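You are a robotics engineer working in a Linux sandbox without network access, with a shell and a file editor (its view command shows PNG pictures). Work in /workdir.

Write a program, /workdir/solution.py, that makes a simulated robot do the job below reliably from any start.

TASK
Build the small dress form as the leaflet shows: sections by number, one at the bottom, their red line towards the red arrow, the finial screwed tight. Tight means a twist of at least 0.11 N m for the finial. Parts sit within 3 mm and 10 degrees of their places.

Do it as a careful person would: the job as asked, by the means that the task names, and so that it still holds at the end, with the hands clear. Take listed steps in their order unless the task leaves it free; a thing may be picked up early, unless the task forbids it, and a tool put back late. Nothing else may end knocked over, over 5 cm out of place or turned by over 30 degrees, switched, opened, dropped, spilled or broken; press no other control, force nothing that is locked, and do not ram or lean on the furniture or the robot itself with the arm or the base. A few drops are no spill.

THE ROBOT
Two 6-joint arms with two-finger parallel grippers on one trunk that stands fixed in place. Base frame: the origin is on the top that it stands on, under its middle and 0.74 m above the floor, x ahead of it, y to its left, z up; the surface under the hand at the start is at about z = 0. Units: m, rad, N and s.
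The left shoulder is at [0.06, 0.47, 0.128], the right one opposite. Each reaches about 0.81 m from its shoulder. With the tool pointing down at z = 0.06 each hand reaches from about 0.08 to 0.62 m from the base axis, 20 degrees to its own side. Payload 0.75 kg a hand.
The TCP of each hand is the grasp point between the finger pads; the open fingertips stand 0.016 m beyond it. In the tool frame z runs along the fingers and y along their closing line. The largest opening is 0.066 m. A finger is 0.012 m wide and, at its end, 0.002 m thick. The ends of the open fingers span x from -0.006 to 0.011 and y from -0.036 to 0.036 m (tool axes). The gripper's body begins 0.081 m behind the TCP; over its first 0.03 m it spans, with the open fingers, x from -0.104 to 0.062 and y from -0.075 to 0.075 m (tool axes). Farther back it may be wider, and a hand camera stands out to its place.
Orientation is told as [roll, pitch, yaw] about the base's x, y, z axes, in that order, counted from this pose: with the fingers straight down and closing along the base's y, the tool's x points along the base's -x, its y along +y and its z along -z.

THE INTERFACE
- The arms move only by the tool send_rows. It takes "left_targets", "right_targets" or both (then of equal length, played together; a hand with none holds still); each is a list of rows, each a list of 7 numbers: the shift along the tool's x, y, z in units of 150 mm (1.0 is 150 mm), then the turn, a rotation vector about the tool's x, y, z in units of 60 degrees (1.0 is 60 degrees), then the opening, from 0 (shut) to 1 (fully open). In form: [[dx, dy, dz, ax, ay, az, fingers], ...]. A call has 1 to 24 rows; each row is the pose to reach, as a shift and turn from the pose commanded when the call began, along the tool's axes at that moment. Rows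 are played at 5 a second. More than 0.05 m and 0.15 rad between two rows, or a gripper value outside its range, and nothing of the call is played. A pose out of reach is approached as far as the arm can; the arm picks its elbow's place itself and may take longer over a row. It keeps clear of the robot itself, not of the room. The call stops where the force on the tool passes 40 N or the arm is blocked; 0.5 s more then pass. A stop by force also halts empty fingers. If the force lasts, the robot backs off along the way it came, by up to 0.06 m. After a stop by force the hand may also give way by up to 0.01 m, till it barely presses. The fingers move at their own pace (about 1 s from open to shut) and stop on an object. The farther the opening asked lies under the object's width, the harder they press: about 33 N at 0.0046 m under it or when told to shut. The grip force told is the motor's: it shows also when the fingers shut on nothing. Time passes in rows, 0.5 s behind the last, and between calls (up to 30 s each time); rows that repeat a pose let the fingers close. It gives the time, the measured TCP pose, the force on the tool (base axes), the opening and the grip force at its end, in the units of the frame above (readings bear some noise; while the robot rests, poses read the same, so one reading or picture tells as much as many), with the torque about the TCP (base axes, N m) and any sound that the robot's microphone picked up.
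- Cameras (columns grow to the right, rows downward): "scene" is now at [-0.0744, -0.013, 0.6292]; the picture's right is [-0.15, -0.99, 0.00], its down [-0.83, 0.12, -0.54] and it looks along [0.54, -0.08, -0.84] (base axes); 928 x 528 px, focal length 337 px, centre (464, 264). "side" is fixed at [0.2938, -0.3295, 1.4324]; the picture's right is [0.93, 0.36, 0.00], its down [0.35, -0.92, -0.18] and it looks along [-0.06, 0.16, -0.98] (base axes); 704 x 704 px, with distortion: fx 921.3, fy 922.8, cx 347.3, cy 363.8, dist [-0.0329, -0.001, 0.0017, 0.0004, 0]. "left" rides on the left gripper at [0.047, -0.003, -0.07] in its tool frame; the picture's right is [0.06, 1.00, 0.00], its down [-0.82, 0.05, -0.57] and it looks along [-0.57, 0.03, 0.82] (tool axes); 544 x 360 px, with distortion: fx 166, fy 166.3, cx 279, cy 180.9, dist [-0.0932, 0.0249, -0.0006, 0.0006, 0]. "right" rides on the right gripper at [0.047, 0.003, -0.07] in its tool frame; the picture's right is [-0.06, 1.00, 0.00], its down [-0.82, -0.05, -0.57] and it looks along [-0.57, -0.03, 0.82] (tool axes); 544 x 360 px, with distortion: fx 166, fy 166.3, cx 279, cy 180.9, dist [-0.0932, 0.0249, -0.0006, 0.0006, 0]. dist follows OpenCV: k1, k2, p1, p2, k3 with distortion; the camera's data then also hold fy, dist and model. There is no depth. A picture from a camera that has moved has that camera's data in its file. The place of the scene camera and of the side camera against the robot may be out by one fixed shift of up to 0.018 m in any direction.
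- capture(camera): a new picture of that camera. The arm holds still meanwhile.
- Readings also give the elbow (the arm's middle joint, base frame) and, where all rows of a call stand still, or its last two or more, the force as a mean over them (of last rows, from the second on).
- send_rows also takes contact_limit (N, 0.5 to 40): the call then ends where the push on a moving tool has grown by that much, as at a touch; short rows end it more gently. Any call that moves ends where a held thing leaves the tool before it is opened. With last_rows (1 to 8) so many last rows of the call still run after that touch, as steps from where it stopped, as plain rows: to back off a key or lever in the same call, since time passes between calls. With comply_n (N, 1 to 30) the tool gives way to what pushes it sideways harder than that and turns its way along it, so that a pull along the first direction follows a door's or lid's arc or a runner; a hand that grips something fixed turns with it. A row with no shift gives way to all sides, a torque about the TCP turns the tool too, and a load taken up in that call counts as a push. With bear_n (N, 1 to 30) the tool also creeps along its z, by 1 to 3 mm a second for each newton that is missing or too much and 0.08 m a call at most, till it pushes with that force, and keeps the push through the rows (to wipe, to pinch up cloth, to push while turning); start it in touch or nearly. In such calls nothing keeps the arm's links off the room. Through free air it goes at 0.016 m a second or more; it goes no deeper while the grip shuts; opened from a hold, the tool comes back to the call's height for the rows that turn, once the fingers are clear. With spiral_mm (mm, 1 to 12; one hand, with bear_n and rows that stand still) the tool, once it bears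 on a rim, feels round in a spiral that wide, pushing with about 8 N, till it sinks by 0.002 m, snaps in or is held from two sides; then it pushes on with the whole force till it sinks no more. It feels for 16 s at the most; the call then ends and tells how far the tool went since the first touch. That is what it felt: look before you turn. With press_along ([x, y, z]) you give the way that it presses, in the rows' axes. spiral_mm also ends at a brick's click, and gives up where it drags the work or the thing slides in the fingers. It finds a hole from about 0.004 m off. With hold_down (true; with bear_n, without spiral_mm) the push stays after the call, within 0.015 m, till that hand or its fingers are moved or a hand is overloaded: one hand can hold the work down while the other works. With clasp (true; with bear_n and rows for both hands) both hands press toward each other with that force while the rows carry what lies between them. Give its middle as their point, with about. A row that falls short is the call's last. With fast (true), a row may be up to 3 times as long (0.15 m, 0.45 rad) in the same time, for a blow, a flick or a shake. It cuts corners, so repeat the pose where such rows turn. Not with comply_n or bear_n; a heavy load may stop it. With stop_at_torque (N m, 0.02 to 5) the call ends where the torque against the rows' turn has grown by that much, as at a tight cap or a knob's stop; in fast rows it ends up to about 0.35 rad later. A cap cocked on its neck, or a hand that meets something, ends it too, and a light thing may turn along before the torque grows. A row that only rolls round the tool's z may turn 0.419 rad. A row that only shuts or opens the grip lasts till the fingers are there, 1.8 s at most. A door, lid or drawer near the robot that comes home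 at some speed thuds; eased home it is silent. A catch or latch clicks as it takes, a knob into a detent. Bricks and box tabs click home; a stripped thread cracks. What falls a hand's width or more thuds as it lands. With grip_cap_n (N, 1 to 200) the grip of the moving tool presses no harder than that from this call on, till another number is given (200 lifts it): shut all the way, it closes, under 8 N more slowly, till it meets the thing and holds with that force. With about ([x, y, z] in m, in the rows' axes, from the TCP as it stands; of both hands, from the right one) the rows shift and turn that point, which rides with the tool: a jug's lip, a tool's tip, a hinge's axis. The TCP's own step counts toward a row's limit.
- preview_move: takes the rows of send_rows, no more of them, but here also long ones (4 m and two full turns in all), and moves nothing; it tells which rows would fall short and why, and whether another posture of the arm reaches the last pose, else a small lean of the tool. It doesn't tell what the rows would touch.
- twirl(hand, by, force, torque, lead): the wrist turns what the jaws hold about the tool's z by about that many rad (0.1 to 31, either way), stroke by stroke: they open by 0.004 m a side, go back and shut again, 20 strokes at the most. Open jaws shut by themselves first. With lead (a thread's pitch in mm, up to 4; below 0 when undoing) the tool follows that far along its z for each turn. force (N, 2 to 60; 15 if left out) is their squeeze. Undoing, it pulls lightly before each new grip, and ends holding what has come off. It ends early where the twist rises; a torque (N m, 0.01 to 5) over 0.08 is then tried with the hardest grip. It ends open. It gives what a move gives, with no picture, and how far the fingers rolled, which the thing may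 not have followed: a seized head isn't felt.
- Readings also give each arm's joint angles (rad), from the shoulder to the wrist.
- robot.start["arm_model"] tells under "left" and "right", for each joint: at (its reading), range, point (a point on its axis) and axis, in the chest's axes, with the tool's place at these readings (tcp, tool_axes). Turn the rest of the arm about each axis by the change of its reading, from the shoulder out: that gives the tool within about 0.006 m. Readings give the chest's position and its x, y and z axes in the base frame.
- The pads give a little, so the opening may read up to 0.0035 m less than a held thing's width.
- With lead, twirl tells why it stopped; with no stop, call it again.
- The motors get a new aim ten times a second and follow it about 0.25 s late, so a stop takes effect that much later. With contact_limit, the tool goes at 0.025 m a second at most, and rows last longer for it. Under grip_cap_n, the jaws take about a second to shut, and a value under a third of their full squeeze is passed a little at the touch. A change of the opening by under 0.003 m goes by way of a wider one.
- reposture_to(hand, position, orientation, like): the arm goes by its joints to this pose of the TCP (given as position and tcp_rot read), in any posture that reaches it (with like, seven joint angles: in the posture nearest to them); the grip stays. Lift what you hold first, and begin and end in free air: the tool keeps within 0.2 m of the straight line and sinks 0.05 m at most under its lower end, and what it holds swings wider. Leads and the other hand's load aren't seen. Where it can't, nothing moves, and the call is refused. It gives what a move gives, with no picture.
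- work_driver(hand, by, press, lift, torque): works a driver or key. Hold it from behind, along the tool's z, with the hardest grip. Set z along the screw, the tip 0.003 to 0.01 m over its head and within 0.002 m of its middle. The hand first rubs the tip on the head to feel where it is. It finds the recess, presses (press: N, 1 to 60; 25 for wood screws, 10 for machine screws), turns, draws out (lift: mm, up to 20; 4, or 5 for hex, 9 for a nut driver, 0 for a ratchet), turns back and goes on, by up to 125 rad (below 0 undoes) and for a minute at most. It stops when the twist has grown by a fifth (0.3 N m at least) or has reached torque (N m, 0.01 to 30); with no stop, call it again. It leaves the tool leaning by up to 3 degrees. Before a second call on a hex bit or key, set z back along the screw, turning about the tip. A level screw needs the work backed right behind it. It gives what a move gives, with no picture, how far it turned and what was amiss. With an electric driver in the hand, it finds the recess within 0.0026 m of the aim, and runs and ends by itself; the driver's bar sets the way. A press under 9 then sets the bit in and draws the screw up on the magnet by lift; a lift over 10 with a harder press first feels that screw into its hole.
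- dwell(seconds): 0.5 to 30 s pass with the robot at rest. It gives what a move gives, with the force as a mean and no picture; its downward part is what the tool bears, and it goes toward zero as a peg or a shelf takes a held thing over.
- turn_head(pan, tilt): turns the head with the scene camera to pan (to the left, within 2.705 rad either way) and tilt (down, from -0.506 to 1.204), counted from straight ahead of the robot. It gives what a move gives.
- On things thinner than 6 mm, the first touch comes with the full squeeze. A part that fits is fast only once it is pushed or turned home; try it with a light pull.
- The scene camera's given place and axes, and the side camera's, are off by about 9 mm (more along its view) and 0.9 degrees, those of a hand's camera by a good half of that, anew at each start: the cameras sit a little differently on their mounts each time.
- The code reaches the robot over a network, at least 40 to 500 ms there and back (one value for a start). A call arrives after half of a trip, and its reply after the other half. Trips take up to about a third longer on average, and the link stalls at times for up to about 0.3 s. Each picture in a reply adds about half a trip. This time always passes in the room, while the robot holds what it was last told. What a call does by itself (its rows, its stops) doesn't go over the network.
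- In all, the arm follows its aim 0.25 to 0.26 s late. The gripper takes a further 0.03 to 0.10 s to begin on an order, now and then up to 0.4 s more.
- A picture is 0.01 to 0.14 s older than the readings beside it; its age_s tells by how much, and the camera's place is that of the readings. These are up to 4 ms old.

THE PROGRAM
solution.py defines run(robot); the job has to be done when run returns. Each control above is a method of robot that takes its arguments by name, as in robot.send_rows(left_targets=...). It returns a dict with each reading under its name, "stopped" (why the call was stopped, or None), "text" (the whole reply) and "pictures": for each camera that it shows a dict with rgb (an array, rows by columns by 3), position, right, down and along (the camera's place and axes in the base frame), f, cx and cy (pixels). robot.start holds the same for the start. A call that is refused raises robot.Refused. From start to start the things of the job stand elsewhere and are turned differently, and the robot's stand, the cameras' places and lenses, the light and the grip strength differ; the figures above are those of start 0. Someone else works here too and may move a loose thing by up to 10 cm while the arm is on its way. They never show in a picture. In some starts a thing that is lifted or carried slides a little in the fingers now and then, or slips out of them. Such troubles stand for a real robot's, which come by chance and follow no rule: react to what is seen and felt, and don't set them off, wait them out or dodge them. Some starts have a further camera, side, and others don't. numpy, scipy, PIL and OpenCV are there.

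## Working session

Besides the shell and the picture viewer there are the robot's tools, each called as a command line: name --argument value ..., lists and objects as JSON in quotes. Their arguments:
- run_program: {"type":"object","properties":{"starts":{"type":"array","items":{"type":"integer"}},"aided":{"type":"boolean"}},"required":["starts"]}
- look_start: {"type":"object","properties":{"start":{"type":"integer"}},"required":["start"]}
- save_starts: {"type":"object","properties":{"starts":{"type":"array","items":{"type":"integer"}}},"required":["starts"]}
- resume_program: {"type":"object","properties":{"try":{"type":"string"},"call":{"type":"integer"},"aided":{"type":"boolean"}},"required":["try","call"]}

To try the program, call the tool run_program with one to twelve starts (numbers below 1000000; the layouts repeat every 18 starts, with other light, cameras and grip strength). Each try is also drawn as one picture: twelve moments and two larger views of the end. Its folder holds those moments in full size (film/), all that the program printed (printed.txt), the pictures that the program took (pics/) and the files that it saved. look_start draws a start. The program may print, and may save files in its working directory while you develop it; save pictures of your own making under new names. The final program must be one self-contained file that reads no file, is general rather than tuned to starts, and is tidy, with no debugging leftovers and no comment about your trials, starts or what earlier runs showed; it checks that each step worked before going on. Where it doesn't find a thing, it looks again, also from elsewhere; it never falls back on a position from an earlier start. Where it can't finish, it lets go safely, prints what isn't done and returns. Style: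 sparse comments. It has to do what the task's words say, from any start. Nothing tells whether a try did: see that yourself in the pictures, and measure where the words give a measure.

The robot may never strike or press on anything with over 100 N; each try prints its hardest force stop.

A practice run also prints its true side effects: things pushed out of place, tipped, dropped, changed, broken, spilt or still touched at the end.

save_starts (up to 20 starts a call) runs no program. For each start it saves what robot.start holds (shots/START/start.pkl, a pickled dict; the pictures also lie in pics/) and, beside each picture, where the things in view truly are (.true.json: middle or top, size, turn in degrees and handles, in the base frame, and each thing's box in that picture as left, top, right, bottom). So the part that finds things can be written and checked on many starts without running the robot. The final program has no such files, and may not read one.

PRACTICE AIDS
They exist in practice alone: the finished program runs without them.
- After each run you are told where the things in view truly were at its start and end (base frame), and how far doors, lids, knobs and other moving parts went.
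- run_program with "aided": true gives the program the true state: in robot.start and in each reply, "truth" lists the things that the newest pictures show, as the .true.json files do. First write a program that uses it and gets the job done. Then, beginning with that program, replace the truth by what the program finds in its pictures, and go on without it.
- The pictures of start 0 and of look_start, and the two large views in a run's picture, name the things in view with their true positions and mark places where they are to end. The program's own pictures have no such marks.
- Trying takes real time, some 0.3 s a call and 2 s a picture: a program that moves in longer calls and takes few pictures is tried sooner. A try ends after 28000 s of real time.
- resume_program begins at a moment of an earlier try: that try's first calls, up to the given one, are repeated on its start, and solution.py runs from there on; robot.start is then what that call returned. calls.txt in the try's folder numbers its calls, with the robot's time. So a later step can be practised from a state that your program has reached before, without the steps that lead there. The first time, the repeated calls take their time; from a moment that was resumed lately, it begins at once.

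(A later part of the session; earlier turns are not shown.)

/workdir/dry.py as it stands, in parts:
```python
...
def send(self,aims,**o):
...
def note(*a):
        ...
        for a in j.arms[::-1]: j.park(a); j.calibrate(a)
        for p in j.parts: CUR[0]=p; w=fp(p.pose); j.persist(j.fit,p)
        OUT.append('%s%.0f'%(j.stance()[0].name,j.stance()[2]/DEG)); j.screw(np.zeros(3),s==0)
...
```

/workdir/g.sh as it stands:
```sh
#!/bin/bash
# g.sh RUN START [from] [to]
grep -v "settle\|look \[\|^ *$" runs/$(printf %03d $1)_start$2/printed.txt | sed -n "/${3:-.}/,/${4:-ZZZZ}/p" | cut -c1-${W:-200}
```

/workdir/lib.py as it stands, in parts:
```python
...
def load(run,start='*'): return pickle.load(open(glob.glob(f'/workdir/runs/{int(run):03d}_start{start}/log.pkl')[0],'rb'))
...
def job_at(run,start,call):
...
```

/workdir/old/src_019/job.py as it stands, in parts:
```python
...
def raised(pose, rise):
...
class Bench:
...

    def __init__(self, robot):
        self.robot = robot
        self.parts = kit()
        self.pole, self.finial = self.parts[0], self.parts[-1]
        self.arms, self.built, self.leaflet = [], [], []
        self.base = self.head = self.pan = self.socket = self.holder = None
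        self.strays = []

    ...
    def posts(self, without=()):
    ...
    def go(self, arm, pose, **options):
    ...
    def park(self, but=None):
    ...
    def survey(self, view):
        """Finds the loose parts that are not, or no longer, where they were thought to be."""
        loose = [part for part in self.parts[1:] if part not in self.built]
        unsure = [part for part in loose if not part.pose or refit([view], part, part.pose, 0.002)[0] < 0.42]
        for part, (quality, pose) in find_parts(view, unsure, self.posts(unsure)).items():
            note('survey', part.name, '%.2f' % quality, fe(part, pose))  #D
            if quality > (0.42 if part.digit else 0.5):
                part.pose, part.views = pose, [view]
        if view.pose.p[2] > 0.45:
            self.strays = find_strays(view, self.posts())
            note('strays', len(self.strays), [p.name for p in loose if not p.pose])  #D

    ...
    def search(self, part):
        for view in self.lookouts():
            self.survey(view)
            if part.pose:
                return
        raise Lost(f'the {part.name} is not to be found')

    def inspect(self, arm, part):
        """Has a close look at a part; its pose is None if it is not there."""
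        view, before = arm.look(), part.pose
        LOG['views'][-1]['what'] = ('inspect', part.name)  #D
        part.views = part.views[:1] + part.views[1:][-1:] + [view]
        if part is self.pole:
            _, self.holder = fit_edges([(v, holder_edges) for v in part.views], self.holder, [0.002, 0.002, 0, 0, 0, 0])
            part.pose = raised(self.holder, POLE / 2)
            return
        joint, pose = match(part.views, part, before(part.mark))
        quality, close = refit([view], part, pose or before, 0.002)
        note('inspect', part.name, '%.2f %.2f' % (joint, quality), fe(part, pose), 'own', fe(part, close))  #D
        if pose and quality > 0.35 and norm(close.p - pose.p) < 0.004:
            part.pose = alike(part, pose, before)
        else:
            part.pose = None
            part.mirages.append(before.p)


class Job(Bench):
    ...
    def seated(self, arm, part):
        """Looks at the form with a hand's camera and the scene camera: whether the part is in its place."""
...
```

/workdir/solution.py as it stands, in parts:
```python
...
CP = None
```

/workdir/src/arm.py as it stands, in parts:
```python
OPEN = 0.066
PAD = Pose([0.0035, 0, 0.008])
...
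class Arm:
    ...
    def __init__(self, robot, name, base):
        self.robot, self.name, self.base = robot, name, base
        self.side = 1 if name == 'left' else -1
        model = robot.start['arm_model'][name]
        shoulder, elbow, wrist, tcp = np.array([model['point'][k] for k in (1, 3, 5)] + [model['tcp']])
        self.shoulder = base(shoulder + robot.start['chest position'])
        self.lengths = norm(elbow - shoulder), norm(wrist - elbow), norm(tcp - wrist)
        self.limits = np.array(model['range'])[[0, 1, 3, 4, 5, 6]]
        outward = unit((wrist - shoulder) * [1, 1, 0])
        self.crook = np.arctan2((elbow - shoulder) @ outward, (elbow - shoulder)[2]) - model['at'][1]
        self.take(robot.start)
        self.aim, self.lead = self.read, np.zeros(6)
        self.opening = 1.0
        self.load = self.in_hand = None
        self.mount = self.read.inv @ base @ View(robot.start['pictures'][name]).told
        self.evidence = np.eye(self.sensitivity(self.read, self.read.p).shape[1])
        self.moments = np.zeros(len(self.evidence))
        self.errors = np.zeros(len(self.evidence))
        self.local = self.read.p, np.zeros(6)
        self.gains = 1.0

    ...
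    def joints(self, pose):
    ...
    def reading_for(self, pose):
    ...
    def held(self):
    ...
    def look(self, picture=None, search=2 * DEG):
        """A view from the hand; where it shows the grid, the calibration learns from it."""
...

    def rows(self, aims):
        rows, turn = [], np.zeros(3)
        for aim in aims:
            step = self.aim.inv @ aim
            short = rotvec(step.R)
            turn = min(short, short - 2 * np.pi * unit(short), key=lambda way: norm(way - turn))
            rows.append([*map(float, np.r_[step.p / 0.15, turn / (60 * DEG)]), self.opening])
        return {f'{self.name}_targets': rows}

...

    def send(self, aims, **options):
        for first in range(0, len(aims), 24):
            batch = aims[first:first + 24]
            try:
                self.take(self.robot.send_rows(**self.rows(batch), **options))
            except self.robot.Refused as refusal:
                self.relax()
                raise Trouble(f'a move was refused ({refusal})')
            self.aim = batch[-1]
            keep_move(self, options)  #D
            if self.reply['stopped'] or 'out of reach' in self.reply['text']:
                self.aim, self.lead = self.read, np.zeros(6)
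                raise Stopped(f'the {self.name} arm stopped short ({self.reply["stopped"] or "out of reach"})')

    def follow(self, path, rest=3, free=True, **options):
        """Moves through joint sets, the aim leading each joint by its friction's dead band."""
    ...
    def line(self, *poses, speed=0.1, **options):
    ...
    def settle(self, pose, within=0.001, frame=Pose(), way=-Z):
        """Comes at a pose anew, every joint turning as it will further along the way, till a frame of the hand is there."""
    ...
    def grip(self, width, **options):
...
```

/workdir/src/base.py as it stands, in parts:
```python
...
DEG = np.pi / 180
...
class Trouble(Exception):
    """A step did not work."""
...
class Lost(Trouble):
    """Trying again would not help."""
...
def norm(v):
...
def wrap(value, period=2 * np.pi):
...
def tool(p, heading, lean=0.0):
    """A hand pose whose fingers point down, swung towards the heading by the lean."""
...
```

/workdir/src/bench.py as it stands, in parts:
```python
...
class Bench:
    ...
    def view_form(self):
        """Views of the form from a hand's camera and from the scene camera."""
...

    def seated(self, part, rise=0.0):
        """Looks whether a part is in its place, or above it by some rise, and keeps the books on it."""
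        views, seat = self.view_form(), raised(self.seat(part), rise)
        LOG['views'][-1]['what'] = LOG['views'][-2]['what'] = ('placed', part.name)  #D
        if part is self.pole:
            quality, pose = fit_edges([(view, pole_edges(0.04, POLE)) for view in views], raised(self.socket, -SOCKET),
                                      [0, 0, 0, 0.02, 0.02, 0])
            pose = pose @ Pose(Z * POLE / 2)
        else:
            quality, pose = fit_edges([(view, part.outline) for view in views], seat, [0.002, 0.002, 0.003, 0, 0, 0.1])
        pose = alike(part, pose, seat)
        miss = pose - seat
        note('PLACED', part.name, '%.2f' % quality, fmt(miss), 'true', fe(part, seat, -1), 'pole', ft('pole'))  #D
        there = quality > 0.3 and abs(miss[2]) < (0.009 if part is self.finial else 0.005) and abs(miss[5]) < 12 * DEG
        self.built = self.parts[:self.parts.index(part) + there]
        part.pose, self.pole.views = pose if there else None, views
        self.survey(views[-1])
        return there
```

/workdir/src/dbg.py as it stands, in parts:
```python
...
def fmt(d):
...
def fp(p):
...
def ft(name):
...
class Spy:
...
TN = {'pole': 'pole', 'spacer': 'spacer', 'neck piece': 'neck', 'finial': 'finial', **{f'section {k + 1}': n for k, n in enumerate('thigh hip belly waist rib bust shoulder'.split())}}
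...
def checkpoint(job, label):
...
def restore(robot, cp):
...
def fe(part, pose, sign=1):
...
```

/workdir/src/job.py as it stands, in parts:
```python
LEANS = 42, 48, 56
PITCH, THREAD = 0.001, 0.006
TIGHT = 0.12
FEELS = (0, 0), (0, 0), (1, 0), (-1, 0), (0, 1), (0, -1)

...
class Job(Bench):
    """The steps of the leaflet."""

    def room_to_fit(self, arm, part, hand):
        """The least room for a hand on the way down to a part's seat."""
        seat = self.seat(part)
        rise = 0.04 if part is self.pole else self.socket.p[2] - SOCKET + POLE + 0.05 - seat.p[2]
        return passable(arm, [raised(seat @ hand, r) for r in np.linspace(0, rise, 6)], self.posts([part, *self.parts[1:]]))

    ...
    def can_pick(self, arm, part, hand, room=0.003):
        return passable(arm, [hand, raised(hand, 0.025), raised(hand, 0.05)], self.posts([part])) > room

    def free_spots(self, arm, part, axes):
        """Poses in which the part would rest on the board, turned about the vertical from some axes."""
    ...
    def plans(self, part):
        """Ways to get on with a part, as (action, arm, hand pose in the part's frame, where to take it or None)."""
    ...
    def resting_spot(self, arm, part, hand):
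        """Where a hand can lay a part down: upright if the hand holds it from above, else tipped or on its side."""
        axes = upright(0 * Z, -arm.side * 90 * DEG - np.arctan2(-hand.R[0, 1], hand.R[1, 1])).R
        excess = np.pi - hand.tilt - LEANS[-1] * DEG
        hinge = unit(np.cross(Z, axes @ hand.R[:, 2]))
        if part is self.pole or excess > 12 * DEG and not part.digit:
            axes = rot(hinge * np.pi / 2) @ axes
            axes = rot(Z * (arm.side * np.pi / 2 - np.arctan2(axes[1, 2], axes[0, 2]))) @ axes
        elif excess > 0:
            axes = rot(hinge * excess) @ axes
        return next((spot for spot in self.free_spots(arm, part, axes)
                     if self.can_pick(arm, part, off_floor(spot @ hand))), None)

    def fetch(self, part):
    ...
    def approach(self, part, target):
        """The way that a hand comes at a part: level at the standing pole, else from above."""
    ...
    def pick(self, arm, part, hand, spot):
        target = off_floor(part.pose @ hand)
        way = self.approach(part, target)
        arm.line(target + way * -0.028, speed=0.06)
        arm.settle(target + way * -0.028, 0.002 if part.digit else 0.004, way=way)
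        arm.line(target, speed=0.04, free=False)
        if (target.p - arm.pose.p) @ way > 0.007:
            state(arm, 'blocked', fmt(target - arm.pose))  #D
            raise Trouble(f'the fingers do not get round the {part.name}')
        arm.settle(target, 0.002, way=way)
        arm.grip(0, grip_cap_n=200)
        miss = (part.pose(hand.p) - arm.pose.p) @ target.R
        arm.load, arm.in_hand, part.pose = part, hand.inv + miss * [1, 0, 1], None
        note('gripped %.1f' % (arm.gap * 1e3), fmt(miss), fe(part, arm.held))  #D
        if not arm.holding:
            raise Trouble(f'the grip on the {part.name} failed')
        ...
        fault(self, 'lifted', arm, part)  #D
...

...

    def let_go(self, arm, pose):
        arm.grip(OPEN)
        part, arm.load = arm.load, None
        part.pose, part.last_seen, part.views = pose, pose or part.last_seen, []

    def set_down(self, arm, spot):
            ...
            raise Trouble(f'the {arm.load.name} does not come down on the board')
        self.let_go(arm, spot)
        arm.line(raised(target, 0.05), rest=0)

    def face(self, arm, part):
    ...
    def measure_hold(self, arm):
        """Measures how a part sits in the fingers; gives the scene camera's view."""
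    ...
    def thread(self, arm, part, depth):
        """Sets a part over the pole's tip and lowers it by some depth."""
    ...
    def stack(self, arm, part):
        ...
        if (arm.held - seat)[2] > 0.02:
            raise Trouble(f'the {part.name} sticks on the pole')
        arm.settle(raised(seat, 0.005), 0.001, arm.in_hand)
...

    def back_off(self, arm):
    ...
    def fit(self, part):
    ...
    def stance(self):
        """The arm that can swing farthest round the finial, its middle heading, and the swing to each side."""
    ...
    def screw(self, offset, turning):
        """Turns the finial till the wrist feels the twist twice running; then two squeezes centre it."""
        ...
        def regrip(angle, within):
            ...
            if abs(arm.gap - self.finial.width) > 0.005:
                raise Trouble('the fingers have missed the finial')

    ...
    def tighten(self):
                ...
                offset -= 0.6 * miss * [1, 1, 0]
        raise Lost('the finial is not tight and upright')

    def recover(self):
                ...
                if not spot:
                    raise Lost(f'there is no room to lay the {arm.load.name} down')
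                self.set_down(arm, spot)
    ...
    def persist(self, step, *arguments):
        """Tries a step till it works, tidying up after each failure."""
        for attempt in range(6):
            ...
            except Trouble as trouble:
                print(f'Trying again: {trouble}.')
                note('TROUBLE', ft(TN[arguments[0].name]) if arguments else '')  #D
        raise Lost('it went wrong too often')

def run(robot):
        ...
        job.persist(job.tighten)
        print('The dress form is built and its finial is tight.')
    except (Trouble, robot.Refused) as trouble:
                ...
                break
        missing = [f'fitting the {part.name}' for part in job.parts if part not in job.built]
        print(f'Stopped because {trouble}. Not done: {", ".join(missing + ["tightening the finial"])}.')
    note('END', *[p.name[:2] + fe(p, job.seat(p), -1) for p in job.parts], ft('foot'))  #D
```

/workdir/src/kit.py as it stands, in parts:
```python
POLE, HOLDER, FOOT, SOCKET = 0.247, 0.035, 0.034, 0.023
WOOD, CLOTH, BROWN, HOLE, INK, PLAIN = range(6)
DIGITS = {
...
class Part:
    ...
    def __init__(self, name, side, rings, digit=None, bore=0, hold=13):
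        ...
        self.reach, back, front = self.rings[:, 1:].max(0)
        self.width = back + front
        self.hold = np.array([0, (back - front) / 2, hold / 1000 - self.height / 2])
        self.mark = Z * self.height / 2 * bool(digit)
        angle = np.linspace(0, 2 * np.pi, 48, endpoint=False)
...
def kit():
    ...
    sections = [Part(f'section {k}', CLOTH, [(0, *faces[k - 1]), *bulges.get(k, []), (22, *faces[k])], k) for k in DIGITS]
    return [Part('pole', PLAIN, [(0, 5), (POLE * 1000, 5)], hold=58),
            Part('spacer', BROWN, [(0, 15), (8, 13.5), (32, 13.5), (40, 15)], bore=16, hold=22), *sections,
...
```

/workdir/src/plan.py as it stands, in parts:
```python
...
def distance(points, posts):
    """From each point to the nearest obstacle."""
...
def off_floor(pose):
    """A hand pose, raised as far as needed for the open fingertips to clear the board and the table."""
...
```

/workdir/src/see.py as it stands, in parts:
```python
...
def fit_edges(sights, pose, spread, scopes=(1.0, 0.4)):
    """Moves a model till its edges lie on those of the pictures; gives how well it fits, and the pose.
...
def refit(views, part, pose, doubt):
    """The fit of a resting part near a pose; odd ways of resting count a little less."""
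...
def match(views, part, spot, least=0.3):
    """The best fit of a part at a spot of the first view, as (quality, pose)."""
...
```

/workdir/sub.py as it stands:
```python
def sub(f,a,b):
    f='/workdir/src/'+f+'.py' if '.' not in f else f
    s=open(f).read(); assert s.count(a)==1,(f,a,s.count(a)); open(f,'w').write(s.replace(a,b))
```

View /workdir/v/a.png

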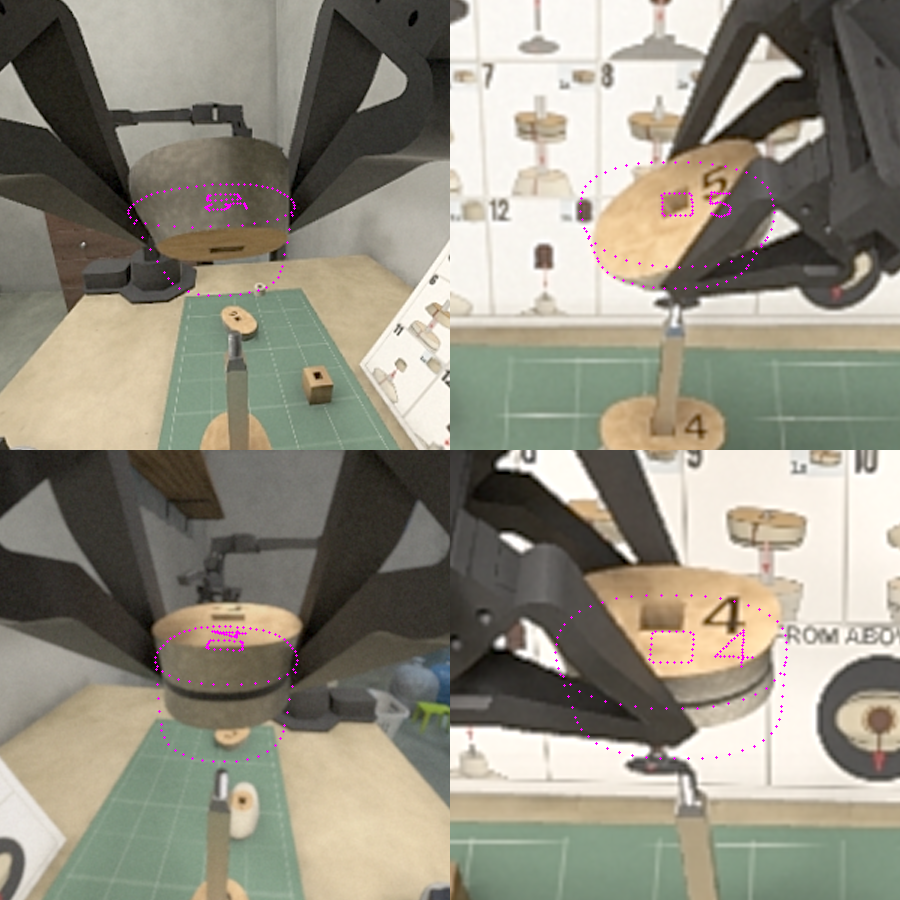

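```bash
cd /workdir && cat > p1.py <<'E'
from sub import sub
sub('arm','''    def send(self, aims, **options):
''','''    def send(self, aims, **options):
        step = aims[0] - self.aim
        if norm(step[:3]) > 0.045 or norm(step[3:]) > 0.14:
            aims = [self.aim + step / 2, *aims]
''')
sub('arm','''    def rows(self, aims):''','''    def steer_by(self, view, part):
        """Where the grid is out of sight, a part seen from elsewhere tells where the hand is."""
        quality, seen = fit_edges([(view, part.outline)], part.pose, [0.005, 0.005, 0.003, 0, 0, 0])
        if quality > 0.4:
            self.local = self.read.p, part.pose - seen
            view.pose = self.pose @ self.eye
            note('steer by %.2f' % quality, fmt(self.local[1]))  #D

    def rows(self, aims):''')
sub('kit','''        self.width = back + front
''','''        self.width = back + front
        self.gap = np.clip(self.width + 0.02, 0.045, OPEN)
''')
sub('kit','''[(0, 5), (POLE * 1000, 5)]''','''[(0, 5), (POLE * 500, 5), (POLE * 1000, 5)]''')
sub('bench','''        joint, pose = match(''','''        if not view.fitted:
            arm.steer_by(view, part)
        joint, pose = match(''')
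sub('bench','''        unsure = [part for part in loose if not part.pose or refit([view], part, part.pose, 0.002)[0] < 0.42]
''','''        overall = view.pose.p[2] > 0.45
        unsure = [part for part in loose if not part.pose or overall and refit([view], part, part.pose, 0.002)[0] < 0.42]
''')
sub('bench','''        if view.pose.p[2] > 0.45:
            self.strays''','''        if overall:
            self.strays''')
sub('bench','''        raise Lost(f'the {part.name} is not to be found')''','''        part.mirages = []
        raise Trouble(f'the {part.name} is not to be found')''')
sub('bench','''    def seated(self, part, rise=0.0):
        """Looks whether a part is in its place, or above it by some rise, and keeps the books on it."""
        views, seat = self.view_form(), raised(self.seat(part), rise)
''','''    def seated(self, part):
        """Looks whether a part is in its place, the finial anywhere on its thread, and keeps the books on it."""
        play = THREAD / 2 * (part is self.finial)
        views, seat = self.view_form(), raised(self.seat(part), play)
''')
sub('bench','''(0.009 if part is self.finial else 0.005)''','''0.005 + play''')
sub('kit','''WOOD, CLOTH''','''PITCH, THREAD = 0.001, 0.006
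WOOD, CLOTH''')
sub('job','''PITCH, THREAD = 0.001, 0.006
TIGHT = 0.12
''','''TIGHT = 0.11
''')
sub('job','''    def room_to_fit(''','''    def __init__(self, robot):
        super().__init__(robot)
        self.slack_thread, self.idle_twists = THREAD, []

    def room_to_fit(''')
sub('job','''self.posts([part])) > room''','''self.posts([part]), part.gap) > room''')
sub('job','''        return next((spot for spot in self.free_spots(arm, part, axes)
                     if self.can_pick(arm, part, off_floor(spot @ hand))), None)
''','''        spots = (spot for spot in self.free_spots(arm, part, axes) if self.can_pick(arm, part, off_floor(spot @ hand)))
        return max(itertools.islice(spots, 60), default=None,
                   key=lambda spot: min(distance(spot(part.cloud), self.posts([part])).min(), 0.035))
''')
sub('job','''        way = self.approach(part, target)
        arm.line(target + way * -0.028, speed=0.06)''','''        way = self.approach(part, target)
        arm.opening = part.gap / OPEN
        arm.line(target + way * -0.028, speed=0.06)''')
sub('job','''        arm.load, arm.in_hand, part.pose = part, hand.inv + miss * [1, 0, 1], None
''','''        arm.load, arm.in_hand, arm.first_gap, part.pose = part, hand.inv + miss * [1, 0, 1], arm.gap, None
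''')
sub('arm','''self.load = self.in_hand = None''','''self.load = self.in_hand = self.first_gap = None''')
sub('arm','''*map(float, np.r_[step.p / 0.15, turn / (60 * DEG)]), self.opening])''','''*map(float, np.r_[step.p / 0.15, turn / (60 * DEG), self.opening])])''')
sub('job','''    def let_go(self, arm, pose):
        arm.grip(OPEN)
''','''    def let_go(self, arm, pose, gap=OPEN):
        arm.grip(gap)
''')
sub('job','''        self.let_go(arm, spot)
        arm.line(raised(target, 0.05), rest=0)
''','''        self.let_go(arm, spot, arm.load.gap)
        arm.line(raised(target, 0.05), rest=0)
        arm.opening = 1.0
''')
sub('job''' > 0.008 or arm.held.tilt > 10 * DEG
        if slid and part is not self.pole or self.room_to_fit''',''' > 0.008 or arm.held.tilt > 8 * DEG
        slid |= abs(arm.gap - arm.first_gap) > 0.0018
        if slid and part is not self.pole or self.room_to_fit''')
sub('job','''        arm.line(raised(seat, 0.007) @ arm.in_hand.inv, speed=0.06, free=False)
        note('low', fmt(arm.held - seat), arm.force, fe(part, arm.held))  #D
        if (arm.held - seat)[2] > 0.02:
            raise Trouble(f'the {part.name} sticks on the pole')
''','''        for rise in sorted({max((arm.held - seat)[2] - 0.025, 0.007), 0.007}, reverse=True):
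            arm.line(raised(seat, rise) @ arm.in_hand.inv, speed=0.06, free=False)
            note('low', fmt(arm.held - raised(seat, rise)), arm.force, fe(part, arm.held))  #D
            if (arm.held - seat)[2] > rise + 0.012:
                raise Trouble(f'the {part.name} sticks on the pole')
''')
sub('job','''    def fit(self, part):
        rise = THREAD * (part is self.finial)
        if not part.pose and self.seated(part, rise):
            return
''','''    def fit(self, part):
        self.slack_thread = THREAD
        if not part.pose and self.seated(part):
            return
''')
sub('job','''        self.let_go(arm, raised(self.seat(part), rise))
        self.back_off(arm)
        if not self.seated(part, rise):''','''        self.let_go(arm, raised(self.seat(part), THREAD * (part is self.finial)))
        self.back_off(arm)
        if not self.seated(part):''')
s=open('src/job.py').read()
a=s.index('    def screw(self'); 
s=s[:a]+'''    def screw(self, offset, turning):
        """Turns the finial till the wrist has twice felt it tight; then two squeezes centre it.

        The grip is light enough to slip before the foot turns, and the last strokes are short so that it slips little.
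        """
        arm, middle, reach = self.stance()
        ball = self.seat(self.finial)(self.finial.hold) + offset + 0.001 * Z
        at = lambda angle: tool(ball + Z * self.slack_thread, middle + angle, 54 * DEG) @ PAD.inv
        drift, felt = np.zeros(3), 0

        def swing(end, drift=0 * Z, **options):
            start = wrap(arm.pose.yaw + np.pi - middle)
            poses = [at(angle) + drift * (start - angle) / (2 * reach)
                     for angle in np.linspace(start, end, int(abs(end - start) / 0.125) + 2)[1:]]
            arm.follow([arm.joints(arm.reading_for(pose)) for pose in poses], **options)

        def regrip(angle, within):
            arm.grip(0.042)
            swing(angle, rest=1)
            arm.settle(at(angle), within)
            arm.grip(0, grip_cap_n=24)
            if abs(arm.gap - self.finial.width) > 0.005:
                raise Trouble('the fingers have missed the finial')

        self.park(but=arm)
        self.go(arm, raised(at(0), 0.035))
        arm.look()
        arm.line(at(0), speed=0.05)
        for _ in range(turning * (int(self.slack_thread / PITCH * np.pi / reach) + 10)):
            loose = self.slack_thread > PITCH * (reach / np.pi + 0.05)
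            span = 2 * reach if loose else 36 * DEG
            regrip(span - reach, 0.0015)
            self.slack_thread = max(self.slack_thread - PITCH * span / (2 * np.pi), 0)
            try:
                swing(-reach, drift, rest=0, free=False, stop_at_torque=TIGHT + 0.01)
                if len(self.idle_twists) > 5 and arm.torque[2] - np.median(self.idle_twists) > TIGHT:
                    felt += 1
                elif loose:
                    drift, felt = np.clip(drift + 0.5 * (at(-reach).p - arm.pose.p), -0.005, 0.005), 0
                    self.idle_twists.append(arm.torque[2])
            except Stopped:
                if 'torque' not in str(arm.reply['stopped']):
                    raise
                felt += 1
            note('stroke', _, felt, '%.0f' % (wrap(arm.pose.yaw + np.pi - middle) / DEG), fmt((arm.pose @ PAD).p - ball - Z * self.slack_thread), '%.2f' % (arm.torque[2] - np.median(self.idle_twists or 0)), *[ft(n)[6:-8] for n in ('finial', 'pole', 'foot')])  #D
            if felt == 2:
                break
        for angle in 0.8 * reach, -0.8 * reach:
            regrip(angle, 0.0008)
            note('squeeze', fmt((arm.pose @ PAD).p - ball), ft('finial'), ft('pole'))  #D
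        arm.grip(OPEN)
        self.back_off(arm)
        return felt == 2 or not turning

    def tighten(self):
        offset, tight = np.zeros(3), False
        for _ in range(5):
            tight = self.screw(offset, not tight)
            if not self.seated(self.finial):
                raise Trouble('the finial has come off')
            miss = self.finial.pose.p - self.seat(self.finial).p
            if miss[2] > 0.0027:
                tight, self.slack_thread = False, miss[2] - 0.002
            if tight and norm(miss[:2]) < 0.0018:
                return
            offset -= 0.6 * miss * [1, 1, 0]
        raise Lost('the finial is not tight and upright')

    def free_hand(self, arm):
        """Lays what a hand holds on the board; a part that is well down the pole is left to slide home."""
        at_pole = norm((arm.pose.p - self.socket.p)[:2]) < 0.03
        top = self.socket.p[2] + (POLE - SOCKET) * bool(self.built)
        depth = at_pole * (top - arm.held(-Z * arm.load.height / 2)[2]) if arm.load else 0
        if arm.holding and depth < 0.02:
            arm.line(raised(arm.pose, max(depth + 0.03, 0.01)), speed=0.06)
            with contextlib.suppress(Trouble):
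                self.measure_hold(arm)
            spot = self.resting_spot(arm, arm.load, arm.in_hand.inv)
            if not spot:
                raise Lost(f'there is no room to lay the {arm.load.name} down')
            return self.set_down(arm, spot)
        if arm.load or arm.opening < 1:
            arm.grip(OPEN)
        if at_pole or arm.load is self.pole:
            self.back_off(arm)
        if arm.pose.p[2] < 0.1:
            arm.line(raised(arm.pose, 0.05))
        arm.load = None

    def recover(self):
        """Frees the hands and looks how much of the form stands."""
        for arm in self.arms if self.socket else []:
            self.free_hand(arm)
        self.park()
        while self.built and not self.seated(self.built[-1]):
            print(f'The {self.parts[len(self.built)].name} is no longer seen in its place.')

    def advance(self):
        """Takes the next step; tells whether it was the last."""
        if len(self.built) < len(self.parts):
            checkpoint(self, self.parts[len(self.built)].name)  #D
            self.fit(self.parts[len(self.built)])
            return False
        checkpoint(self, 'tighten')  #D
        self.tighten()
        return True

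    def persist(self, step):
        """Tries a step till it works, tidying up after each failure."""
        for attempt in range(6):
            try:
                if attempt:
                    self.recover()
                return step()
            except Lost:
                raise
            except Trouble as trouble:
                print(f'Trying again: {trouble}.')
                note('TROUBLE', ft(TN[self.parts[min(len(self.built), 10)].name]))  #D
        raise Lost('it went wrong too often')


def run(robot):
    robot = Spy(robot)  #D
    job = Job(robot)
    if CP: job = restore(robot, CP); job.begin = lambda: 0  #D
    try:
        job.persist(job.begin)
        if not any(job.persist(job.advance) for _ in range(2 * len(job.parts))):
            raise Lost('the parts do not stay in their places')
        print('The dress form is built and its finial is tight.')
    except (Trouble, robot.Refused) as trouble:
        for _ in range(3):
            with contextlib.suppress(Trouble, robot.Refused):
                job.recover()
                break
        missing = [f'fitting the {part.name}' for part in job.parts if part not in job.built]
        print(f'Stopped because {trouble}. Not done: {", ".join(missing + ["tightening the finial"])}.')
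    note('END', *[p.name[:2] + fe(p, job.seat(p), -1) for p in job.parts], ft('foot'))  #D
'''
open('src/job.py','w').write(s)
sub('dry.py',"j.persist(j.fit,p)","j.persist(j.advance)")
E
python3 p1.py && export OMP_NUM_THREADS=1 && (timeout 550 python3 dry.py 0 1 2 3 4 5 6 7 8 > o1 2>&1 & timeout 550 python3 dry.py 9 10 11 12 13 14 15 16 17 > o2 2>&1; wait; cat o1 o2)
```

```text
  File "/workdir/p1.py", line 250
    '''
    ^
SyntaxError: unterminated triple-quoted string literal (detected at line 252)
```

```bash
cd /workdir && sed -i "s/^sub('job''' > 0.008/sub('job',''' > 0.008/" p1.py && python3 p1.py && export OMP_NUM_THREADS=1 && (timeout 550 python3 dry.py 0 1 2 3 4 5 6 7 8 > o1 2>&1 & timeout 550 python3 dry.py 9 10 11 12 13 14 15 16 17 > o2 2>&1; wait; cat o1 o2)
```

```text
0 pe:l54 sr:r56 s1:r0> s1:r56 s2:l0> s2:l56 s3:r56 s4:l0> s4:l42 s5:r0> s5:r42 s6:l0> s6:l42 s7:r42 ne:l42 fl:r54 right50 882s cpu 8
1 pe:l54 sr:r56> sr:r56 s1:r0> s1:r56 s2:l0> s2:l56 s3:r56 s4:l42 s5:r0> s5:r42 s6:l0> s6:l42 s7:r42 ne:l42 fl:r54 right50 617s cpu 9
2 pe:l54 sr:r56 s1:r56 s2:l0> s2:l56 s3:r56 s4:l42 s5:r42 s6:l0> s6:l42 s7:r42 ne:l42 fl:r56> fl:r54 right50 567s cpu 7
3 pe:l54 sr:r56 s1:r56 s2:l0> s2:l56 s3:r0> s3:r56 s4:l0> s4:l42 s5:r42 s6:l42 s7:r42 ne:l42 fl:r45> fl:r54 right50 587s cpu 8
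4 pe:l54 sr:r56 s1:r56 s2:l56 s3:r56 s4:l42 s5:r42 s6:l42 s7:r42 ne:l42 fl:r56> fl:r54 right50 518s cpu 7
5 pe:l54 sr:r56 s1:r0> s1:r56 s2:l0> s2:l56 s3:r0> s3:r56 s4:l0> s4:l42 s5:r42 s6:l42 s7:r42 ne:l42 fl:r54 right50 578s cpu 8
6 pe:l54 sr:r56> sr:r56 s1:r0> s1:r56 s2:l0> s2:l56 s3:r56 s4:l0> s4:l42 s5:r0> s5:r42 s6:l45> s6:l42 s7:r0> s7:r42 ne:l42 fl:r45> fl:r54 right50 690s cpu 12
7 pe:l54 sr:r56 s1:r0> s1:r56 s2:l0> s2:l56 s3:r56 s4:l42 s5:r42 s6:l42 s7:r0> s7:r42 ne:l42 fl:r54 right50 578s cpu 8
8 pe:l54 sr:r56 s1:r0> s1:r56 s2:l0> s2:l56 s3:r0> s3:r56 s4:l42 s5:r42 s6:l42 s7:r42 ne:l42 fl:r54 right50 571s cpu 9
9 pe:l54 sr:r56 s1:r56 s2:l56 s3:r0> s3:r56 s4:l42 s5:r15> s5:r42 s6:l0> s6:l42 s7:r42 ne:l42 fl:r54 right50 567s cpu 6
10 pe:l54 sr:r45> sr:r56 s1:r0> s1:r56 s2:l56 s3:r0> s3:r56 s4:l42 s5:r42 s6:l42 s7:r42 ne:l42 fl:r54 right50 572s cpu 7
11 pe:l54 sr:r56 s1:r56 s2:l0> s2:l56 s3:r0> s3:r56 s4:l42 s5:r42 s6:l42 s7:r42 ne:l42 fl:r54 right50 550s cpu 6
12 pe:l54 sr:r56 s1:r56 s2:l0> s2:l56 s3:r56 s4:l0> s4:l42 s5:r42 s6:l42 s7:r0> s7:r42 ne:l42 fl:r90> fl:r45> fl:r54 right50 624s cpu 8
13 pe:l54 sr:r56 s1:r0> s1:r56 s2:l56 s3:r0> s3:r56 s4:l56 s5:r42 s6:l42 s7:r0> s7:r42 ne:l42 fl:r54 right50 583s cpu 8
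14 pe:l54 sr:r56 s1:r56 s2:l0> s2:l56 s3:r0> s3:r56 s4:l42 s5:r42 s6:l0> s6:l42 s7:r42 ne:l42 fl:r54 right50 583s cpu 8
15 pe:l54 sr:r56 s1:r0> s1:r56 s2:l0> s2:l56 s3:r56 s4:l56 s5:r42 s6:l42 s7:r42 ne:l42 fl:r54 right50 551s cpu 7
16 pe:l54 sr:r56 s1:r56 s2:l56 s3:r56 s4:l42 s5:r42 s6:l42 s7:r42 ne:l0> ne:l42 fl:r54 right50 520s cpu 7
17 pe:l54 sr:r56 s1:r56 s2:l0> s2:l56 s3:r0> s3:r56 s4:l42 s5:r0> s5:r42 s6:l42 s7:r0> s7:r42 ne:l42 fl:r54 right50 600s cpu 8
```

```bash
cd /workdir && python3 - <<'E'
from sub import sub
sub('job','''        self.slack_thread = THREAD
        if not part.pose and''','''        if not part.pose and''')
sub('job','''            self.thread(arm, part, 0.003)
''','''            self.thread(arm, part, 0.003)
            self.slack_thread = THREAD
''')
E
export OMP_NUM_THREADS=1; cat > t9.py <<'E'
from lib import *
j=job_at(21,10,65); p=j.parts[1]
for k in range(3):
    act,arm,hand,spot=next(j.plans(p)); print(arm.name,180-hand.tilt/DEG,fp(spot))
    if not spot: break
    p.pose=spot
E
python3 t9.py; python3 build.py base dbg arm kit see plan bench job x0 && cp -r src old/src_022
```

```text
right 45.00000000000003 [30.0 -60.0 29.0] yaw -70.0 tilt 0.0
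right 55.999999999999986 None
```

run_program --starts '[6,10,5,15,34,35,19,25,26,30,31,32]' --aided true

```text
start 6: the program ran to its end; ended at 1304 s after 581 calls; force stops 0; side effects: none; picture: runs/022_start6/film.png
truly, at the start (base frame, m): wooden spacer middle [0.448, -0.203, 0.015], turned 87.0 degrees; thigh section middle [0.322, -0.172, 0.02], turned 65.0 degrees; hip section middle [0.237, 0.193, 0.02], turned 101.0 degrees; belly section middle [0.38, -0.045, 0.02], turned -156.0 degrees; waist section middle [0.338, 0.426, 0.02], turned -5.0 degrees; rib section middle [0.237, -0.312, 0.02], turned 51.0 degrees; bust section middle [0.131, 0.33, 0.018], turned 41.0 degrees; shoulder section middle [0.214, -0.149, 0.02], turned 83.0 degrees; neck piece middle [0.416, 0.382, 0.018], turned 102.0 degrees; square pole middle [0.352, 0.21, 0.133], turned -90.0 degrees; finial middle [0.336, -0.411, 0.013], turned 176.0 degrees; dress form kit board middle [0.282, 0.05, 0.022], turned -90.0 degrees; form foot middle [0.232, 0.05, 0.026], turned -90.0 degrees; dress form leaflet middle [0.54, 0.12, 0.133], turned -91.0 degrees
truly, at the end (base frame, m): wooden spacer middle [0.232, 0.05, 0.063], turned 82.0 degrees; thigh section middle [0.234, 0.05, 0.094], turned -92.0 degrees; hip section middle [0.234, 0.05, 0.116], turned -92.0 degrees; belly section middle [0.232, 0.05, 0.138], turned -93.0 degrees; waist section middle [0.23, 0.05, 0.16], turned -93.0 degrees; rib section middle [0.227, 0.05, 0.181], turned -93.0 degrees; bust section middle [0.227, 0.05, 0.203], turned -93.0 degrees; shoulder section middle [0.231, 0.05, 0.225], turned -93.0 degrees; neck piece middle [0.231, 0.05, 0.245], turned 83.0 degrees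; square pole middle [0.232, 0.05, 0.143], turned -93.0 degrees; finial middle [0.232, 0.05, 0.272], turned 158.0 degrees
 -0.0 y-2 t0/0> se<0.0 -0.2 -0.0 y-3 t0/0> se<-0.4 -0.2 0.0 y-3 t0/0> se<-0.2 -0.2 -1.0 y-3 t0/0> se<-0.7 -0.2 -1.0 y-3 t0/0> se<-0.3 -0.2 -1.0 y-3 t0/0> ne<-0.8 -0.2 -1.0 t0/0> fi<0.2 -0.2 1.0 t0/0> (true [-50.0 0.0 26.0] yaw -90 tilt 0)
                                                                                                                                                                                                                                                          
                                                                                                                                                                                                                                                          
                                                                                                                                                                                                                                                          
                                                                                                                                                                                                                                                          
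                                                                                                                                                                                                                                                          
                                                                                                                                                                                                                                                          
                                                                                                                                                                                                                                                          
                                                                                                                                                                                                                                                          
                                                                                                                                                                                                                                                          
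.

start 10: the program ran to its end; ended at 1046 s after 492 calls; force stops 0; side effects: none; picture: runs/022_start10/film.png
truly, at the start (base frame, m): wooden spacer middle [0.389, -0.416, 0.015], turned 4.0 degrees; thigh section middle [0.487, -0.288, 0.017], turned -136.0 degrees; hip section middle [0.234, 0.183, 0.02], turned -166.0 degrees; belly section middle [0.393, -0.163, 0.02], turned 18.0 degrees; waist section middle [0.434, 0.324, 0.02], turned 46.0 degrees; rib section middle [0.267, -0.259, 0.02], turned -7.0 degrees; bust section middle [0.261, 0.346, 0.02], turned -10.0 degrees; shoulder section middle [0.262, -0.105, 0.02], turned -80.0 degrees; neck piece middle [0.223, 0.416, 0.018], turned 166.0 degrees; square pole middle [0.402, 0.21, 0.133], turned -90.0 degrees; finial middle [0.341, -0.326, 0.025], turned -7.0 degrees; form foot middle [0.282, 0.05, 0.026], turned -90.0 degrees; dress form kit board middle [0.332, 0.05, 0.022], turned -90.0 degrees; dress form leaflet middle [0.605, 0.077, 0.133], turned -89.0 degrees
truly, at the end (base frame, m): wooden spacer middle [0.282, 0.051, 0.063], turned -10.0 degrees; thigh section middle [0.284, 0.05, 0.094], turned -93.0 degrees; hip section middle [0.283, 0.05, 0.116], turned -94.0 degrees; belly section middle [0.282, 0.05, 0.138], turned -93.0 degrees; waist section middle [0.28, 0.05, 0.16], turned -93.0 degrees; rib section middle [0.276, 0.05, 0.181], turned -93.0 degrees; bust section middle [0.277, 0.05, 0.203], turned -94.0 degrees; shoulder section middle [0.281, 0.05, 0.225], turned -92.0 degrees; neck piece middle [0.281, 0.049, 0.245], turned -167.0 degrees; square pole middle [0.282, 0.05, 0.143], turned -93.0 degrees; finial middle [0.281, 0.05, 0.272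], turned -39.0 degrees
-0.0 y-4 t0/0> se<0.2 -0.2 -0.0 y-3 t0/0> se<-0.2 -0.2 0.0 y-3 t0/0> se<-1.0 -0.2 -1.0 y-3 t0/0> se<-0.5 -0.2 -1.0 y-4 t0/0> se<-0.1 -0.2 -1.0 y-2 t0/0> ne<-0.6 -1.2 -1.0 t0/0> fi<-0.6 -0.2 1.0 t0/0> (true [-50.0 0.0 26.0] yaw -90 tilt 0)
                                                                                                                                                                                                                                                          
                                                                                                                                                                                                                                                          
                                                                                                                                                                                                                                                          
                                                                                                                                                                                                                                                          
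                                                                                                                                                                                                                                                          
                                                                                                                                                                                                                                                          
                                                                                                                                                                                                                                                          
                                                                                                                                                                                                                                                          
                                                                                                                                                                                                                                                          
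.

start 5: the program ran to its end; ended at 1019 s after 470 calls; force stops 0; side effects: none; picture: runs/022_start5/film.png
truly, at the start (base frame, m): wooden spacer middle [0.051, -0.248, 0.02], turned -120.0 degrees; thigh section middle [0.483, -0.318, 0.018], turned -175.0 degrees; hip section middle [0.283, 0.199, 0.02], turned -153.0 degrees; belly section middle [0.426, -0.191, 0.02], turned 73.0 degrees; waist section middle [0.397, 0.264, 0.02], turned -35.0 degrees; rib section middle [0.319, -0.305, 0.02], turned -130.0 degrees; bust section middle [0.25, 0.342, 0.02], turned 55.0 degrees; shoulder section middle [0.262, -0.155, 0.02], turned -80.0 degrees; neck piece middle [0.446, 0.333, 0.018], turned 32.0 degrees; square pole middle [0.402, 0.16, 0.133], turned -90.0 degrees; finial middle [0.415, -0.415, 0.025], turned 149.0 degrees; form foot middle [0.282, 0.0, 0.026], turned -90.0 degrees; dress form kit board middle [0.332, 0.0, 0.022], turned -90.0 degrees; dress form leaflet middle [0.614, 0.038, 0.133], turned -89.0 degrees
truly, at the end (base frame, m): wooden spacer middle [0.281, 0.0, 0.063], turned 135.0 degrees; thigh section middle [0.283, 0.0, 0.094], turned -93.0 degrees; hip section middle [0.283, 0.0, 0.116], turned -93.0 degrees; belly section middle [0.282, 0.0, 0.138], turned -93.0 degrees; waist section middle [0.28, 0.0, 0.16], turned -93.0 degrees; rib section middle [0.276, 0.0, 0.181], turned -93.0 degrees; bust section middle [0.277, 0.0, 0.203], turned -94.0 degrees; shoulder section middle [0.28, 0.0, 0.225], turned -93.0 degrees; neck piece middle [0.281, 0.0, 0.245], turned -105.0 degrees; square pole middle [0.281, 0.0, 0.143], turned -94.0 degrees; finial middle [0.281, 0.0, 0.272], turned 131.0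 degrees
0.0 y-3 t0/0> se<-0.3 -0.1 -0.0 y-3 t0/0> se<-0.7 -0.1 0.0 y-3 t0/0> se<-1.5 -0.1 -1.0 y-3 t0/0> se<-1.0 -0.1 -1.0 y-4 t0/0> se<-1.6 -0.1 -1.0 y-3 t0/0> ne<-1.1 -0.1 -1.0 t0/0> fi<-1.1 -0.1 1.0 t0/0> (true [-50.0 0.0 26.0] yaw -90 tilt 0)
                                                                                                                                                                                                                                                          
                                                                                                                                                                                                                                                          
                                                                                                                                                                                                                                                          
                                                                                                                                                                                                                                                          
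                                                                                                                                                                                                                                                          
                                                                                                                                                                                                                                                          
                                                                                                                                                                                                                                                          
                                                                                                                                                                                                                                                          
                                                                                                                                                                                                                                                          
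.

start 15: the program ran to its end; ended at 1023 s after 440 calls; force stops 0; side effects: none; picture: runs/022_start15/film.png
truly, at the start (base frame, m): wooden spacer middle [0.25, -0.558, 0.02], turned 175.0 degrees; thigh section middle [0.477, -0.313, 0.019], turned 10.0 degrees; hip section middle [0.332, 0.143, 0.02], turned 178.0 degrees; belly section middle [0.442, -0.148, 0.02], turned -103.0 degrees; waist section middle [0.46, 0.225, 0.02], turned -43.0 degrees; rib section middle [0.292, -0.393, 0.02], turned 126.0 degrees; bust section middle [0.301, 0.277, 0.02], turned -163.0 degrees; shoulder section middle [0.266, -0.244, 0.02], turned -7.0 degrees; neck piece middle [0.154, 0.233, 0.009], turned 25.0 degrees; square pole middle [0.402, 0.11, 0.133], turned -90.0 degrees; finial middle [0.416, -0.44, 0.025], turned -94.0 degrees; form foot middle [0.282, -0.05, 0.026], turned -90.0 degrees; dress form kit board middle [0.332, -0.05, 0.022], turned -90.0 degrees; dress form leaflet middle [0.601, -0.045, 0.133], turned -92.0 degrees
truly, at the end (base frame, m): wooden spacer middle [0.282, -0.05, 0.063], turned 22.0 degrees; thigh section middle [0.284, -0.05, 0.094], turned -92.0 degrees; hip section middle [0.284, -0.05, 0.116], turned -93.0 degrees; belly section middle [0.283, -0.05, 0.138], turned -92.0 degrees; waist section middle [0.281, -0.05, 0.16], turned -92.0 degrees; rib section middle [0.277, -0.05, 0.181], turned -93.0 degrees; bust section middle [0.278, -0.05, 0.203], turned -94.0 degrees; shoulder section middle [0.282, -0.05, 0.225], turned -92.0 degrees; neck piece middle [0.282, -0.05, 0.245], turned 66.0 degrees; square pole middle [0.282, -0.05, 0.143], turned -93.0 degrees; finial middle [0.282, -0.05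, 0.272], turned 84.0 degrees
.1 -0.0 y-3 t0/0> se<0.8 -0.1 -0.0 y-2 t0/0> se<0.4 -0.1 0.0 y-2 t0/0> se<-0.4 -0.1 -1.0 y-3 t0/0> se<0.1 -0.1 -1.0 y-4 t0/0> se<0.5 -0.1 -1.0 y-2 t0/0> ne<-0.0 -0.1 -1.0 t0/0> fi<-0.0 -0.1 1.0 t0/0> (true [-50.0 0.0 26.0] yaw -90 tilt 0)
                                                                                                                                                                                                                                                          
                                                                                                                                                                                                                                                          
                                                                                                                                                                                                                                                          
                                                                                                                                                                                                                                                          
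                                                                                                                                                                                                                                                          
                                                                                                                                                                                                                                                          
                                                                                                                                                                                                                                                          
                                                                                                                                                                                                                                                          
                                                                                                                                                                                                                                                          
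.

start 34: the program ran to its end; ended at 1120 s after 452 calls; force stops 0; side effects: none; picture: runs/022_start34/film.png
truly, at the start (base frame, m): wooden spacer middle [0.269, -0.39, 0.029], turned 38.0 degrees; thigh section middle [0.421, -0.294, 0.02], turned -103.0 degrees; hip section middle [0.239, 0.194, 0.02], turned 60.0 degrees; belly section middle [0.359, -0.122, 0.02], turned -98.0 degrees; waist section middle [0.406, 0.277, 0.02], turned -91.0 degrees; rib section middle [0.179, -0.354, 0.02], turned 24.0 degrees; bust section middle [0.185, 0.309, 0.02], turned 172.0 degrees; shoulder section middle [0.239, -0.16, 0.02], turned -53.0 degrees; neck piece middle [0.431, 0.346, 0.014], turned 154.0 degrees; square pole middle [0.352, 0.16, 0.133], turned -90.0 degrees; finial middle [0.315, -0.527, 0.016], turned 13.0 degrees; dress form kit board middle [0.282, 0.0, 0.022], turned -90.0 degrees; form foot middle [0.232, 0.0, 0.026], turned -90.0 degrees; dress form leaflet middle [0.55, -0.001, 0.133], turned -91.0 degrees
truly, at the end (base frame, m): wooden spacer middle [0.232, 0.0, 0.063], turned 5.0 degrees; thigh section middle [0.234, 0.0, 0.094], turned -92.0 degrees; hip section middle [0.234, 0.0, 0.116], turned -92.0 degrees; belly section middle [0.232, 0.0, 0.138], turned -93.0 degrees; waist section middle [0.23, 0.0, 0.16], turned -92.0 degrees; rib section middle [0.227, 0.0, 0.181], turned -93.0 degrees; bust section middle [0.227, 0.0, 0.203], turned -94.0 degrees; shoulder section middle [0.231, 0.0, 0.225], turned -93.0 degrees; neck piece middle [0.232, 0.0, 0.245], turned 96.0 degrees; square pole middle [0.232, 0.0, 0.143], turned -91.0 degrees; finial middle [0.231, 0.0, 0.272], turned 12.0 degrees
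-0.0 y-2 t0/0> se<-0.0 -0.1 -0.0 y-3 t0/0> se<-0.5 -0.1 0.0 y-2 t0/0> se<-0.3 -0.0 -1.0 y-3 t0/0> se<-0.8 -0.0 -1.0 y-4 t0/0> se<-0.4 -0.1 -1.0 y-3 t0/0> ne<0.1 -0.1 -1.0 t0/0> fi<-0.9 -0.1 1.0 t0/0> (true [-50.0 0.0 26.0] yaw -90 tilt 0)
                                                                                                                                                                                                                                                          
                                                                                                                                                                                                                                                          
                                                                                                                                                                                                                                                          
                                                                                                                                                                                                                                                          
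                                                                                                                                                                                                                                                          
                                                                                                                                                                                                                                                          
                                                                                                                                                                                                                                                          
                                                                                                                                                                                                                                                          
                                                                                                                                                                                                                                                          
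.

start 35: the program ran to its end; ended at 1193 s after 507 calls; force stops 0; side effects: none; picture: runs/022_start35/film.png
truly, at the start (base frame, m): wooden spacer middle [0.17, -0.377, 0.029], turned -90.0 degrees; thigh section middle [0.299, -0.224, 0.02], turned -17.0 degrees; hip section middle [0.24, 0.14, 0.02], turned 148.0 degrees; belly section middle [0.368, -0.089, 0.02], turned 129.0 degrees; waist section middle [0.26, 0.246, 0.02], turned 169.0 degrees; rib section middle [0.155, -0.297, 0.02], turned -51.0 degrees; bust section middle [0.145, 0.273, 0.02], turned -37.0 degrees; shoulder section middle [0.13, -0.147, 0.018], turned -44.0 degrees; neck piece middle [0.115, 0.103, 0.009], turned 179.0 degrees; square pole middle [0.352, 0.16, 0.133], turned -90.0 degrees; finial middle [0.362, -0.347, 0.025], turned 108.0 degrees; dress form kit board middle [0.282, 0.0, 0.022], turned -90.0 degrees; form foot middle [0.232, 0.0, 0.026], turned -90.0 degrees; dress form leaflet middle [0.567, -0.006, 0.133], turned -86.0 degrees
truly, at the end (base frame, m): wooden spacer middle [0.232, 0.0, 0.063], turned 68.0 degrees; thigh section middle [0.234, 0.0, 0.094], turned -92.0 degrees; hip section middle [0.234, 0.0, 0.116], turned -93.0 degrees; belly section middle [0.233, 0.0, 0.138], turned -93.0 degrees; waist section middle [0.23, 0.0, 0.16], turned -93.0 degrees; rib section middle [0.227, 0.0, 0.181], turned -91.0 degrees; bust section middle [0.228, 0.0, 0.203], turned -93.0 degrees; shoulder section middle [0.231, 0.0, 0.225], turned -91.0 degrees; neck piece middle [0.232, 0.0, 0.245], turned 101.0 degrees; square pole middle [0.232, 0.0, 0.143], turned 177.0 degrees; finial middle [0.232, 0.0, 0.272], turned 63.0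 degrees
-0.0 y-3 t0/0> se<0.7 -0.2 -0.0 y-3 t0/0> se<-0.8 -0.2 0.0 y-3 t0/0> se<-0.6 -0.2 -1.0 y-1 t0/0> se<-0.1 -0.2 -1.0 y-3 t0/0> se<-0.7 -0.2 -1.0 y-1 t0/0> ne<-0.2 -0.2 -1.0 t0/0> fi<-0.2 -0.2 1.0 t0/0> (true [-50.0 0.0 26.0] yaw -90 tilt 0)
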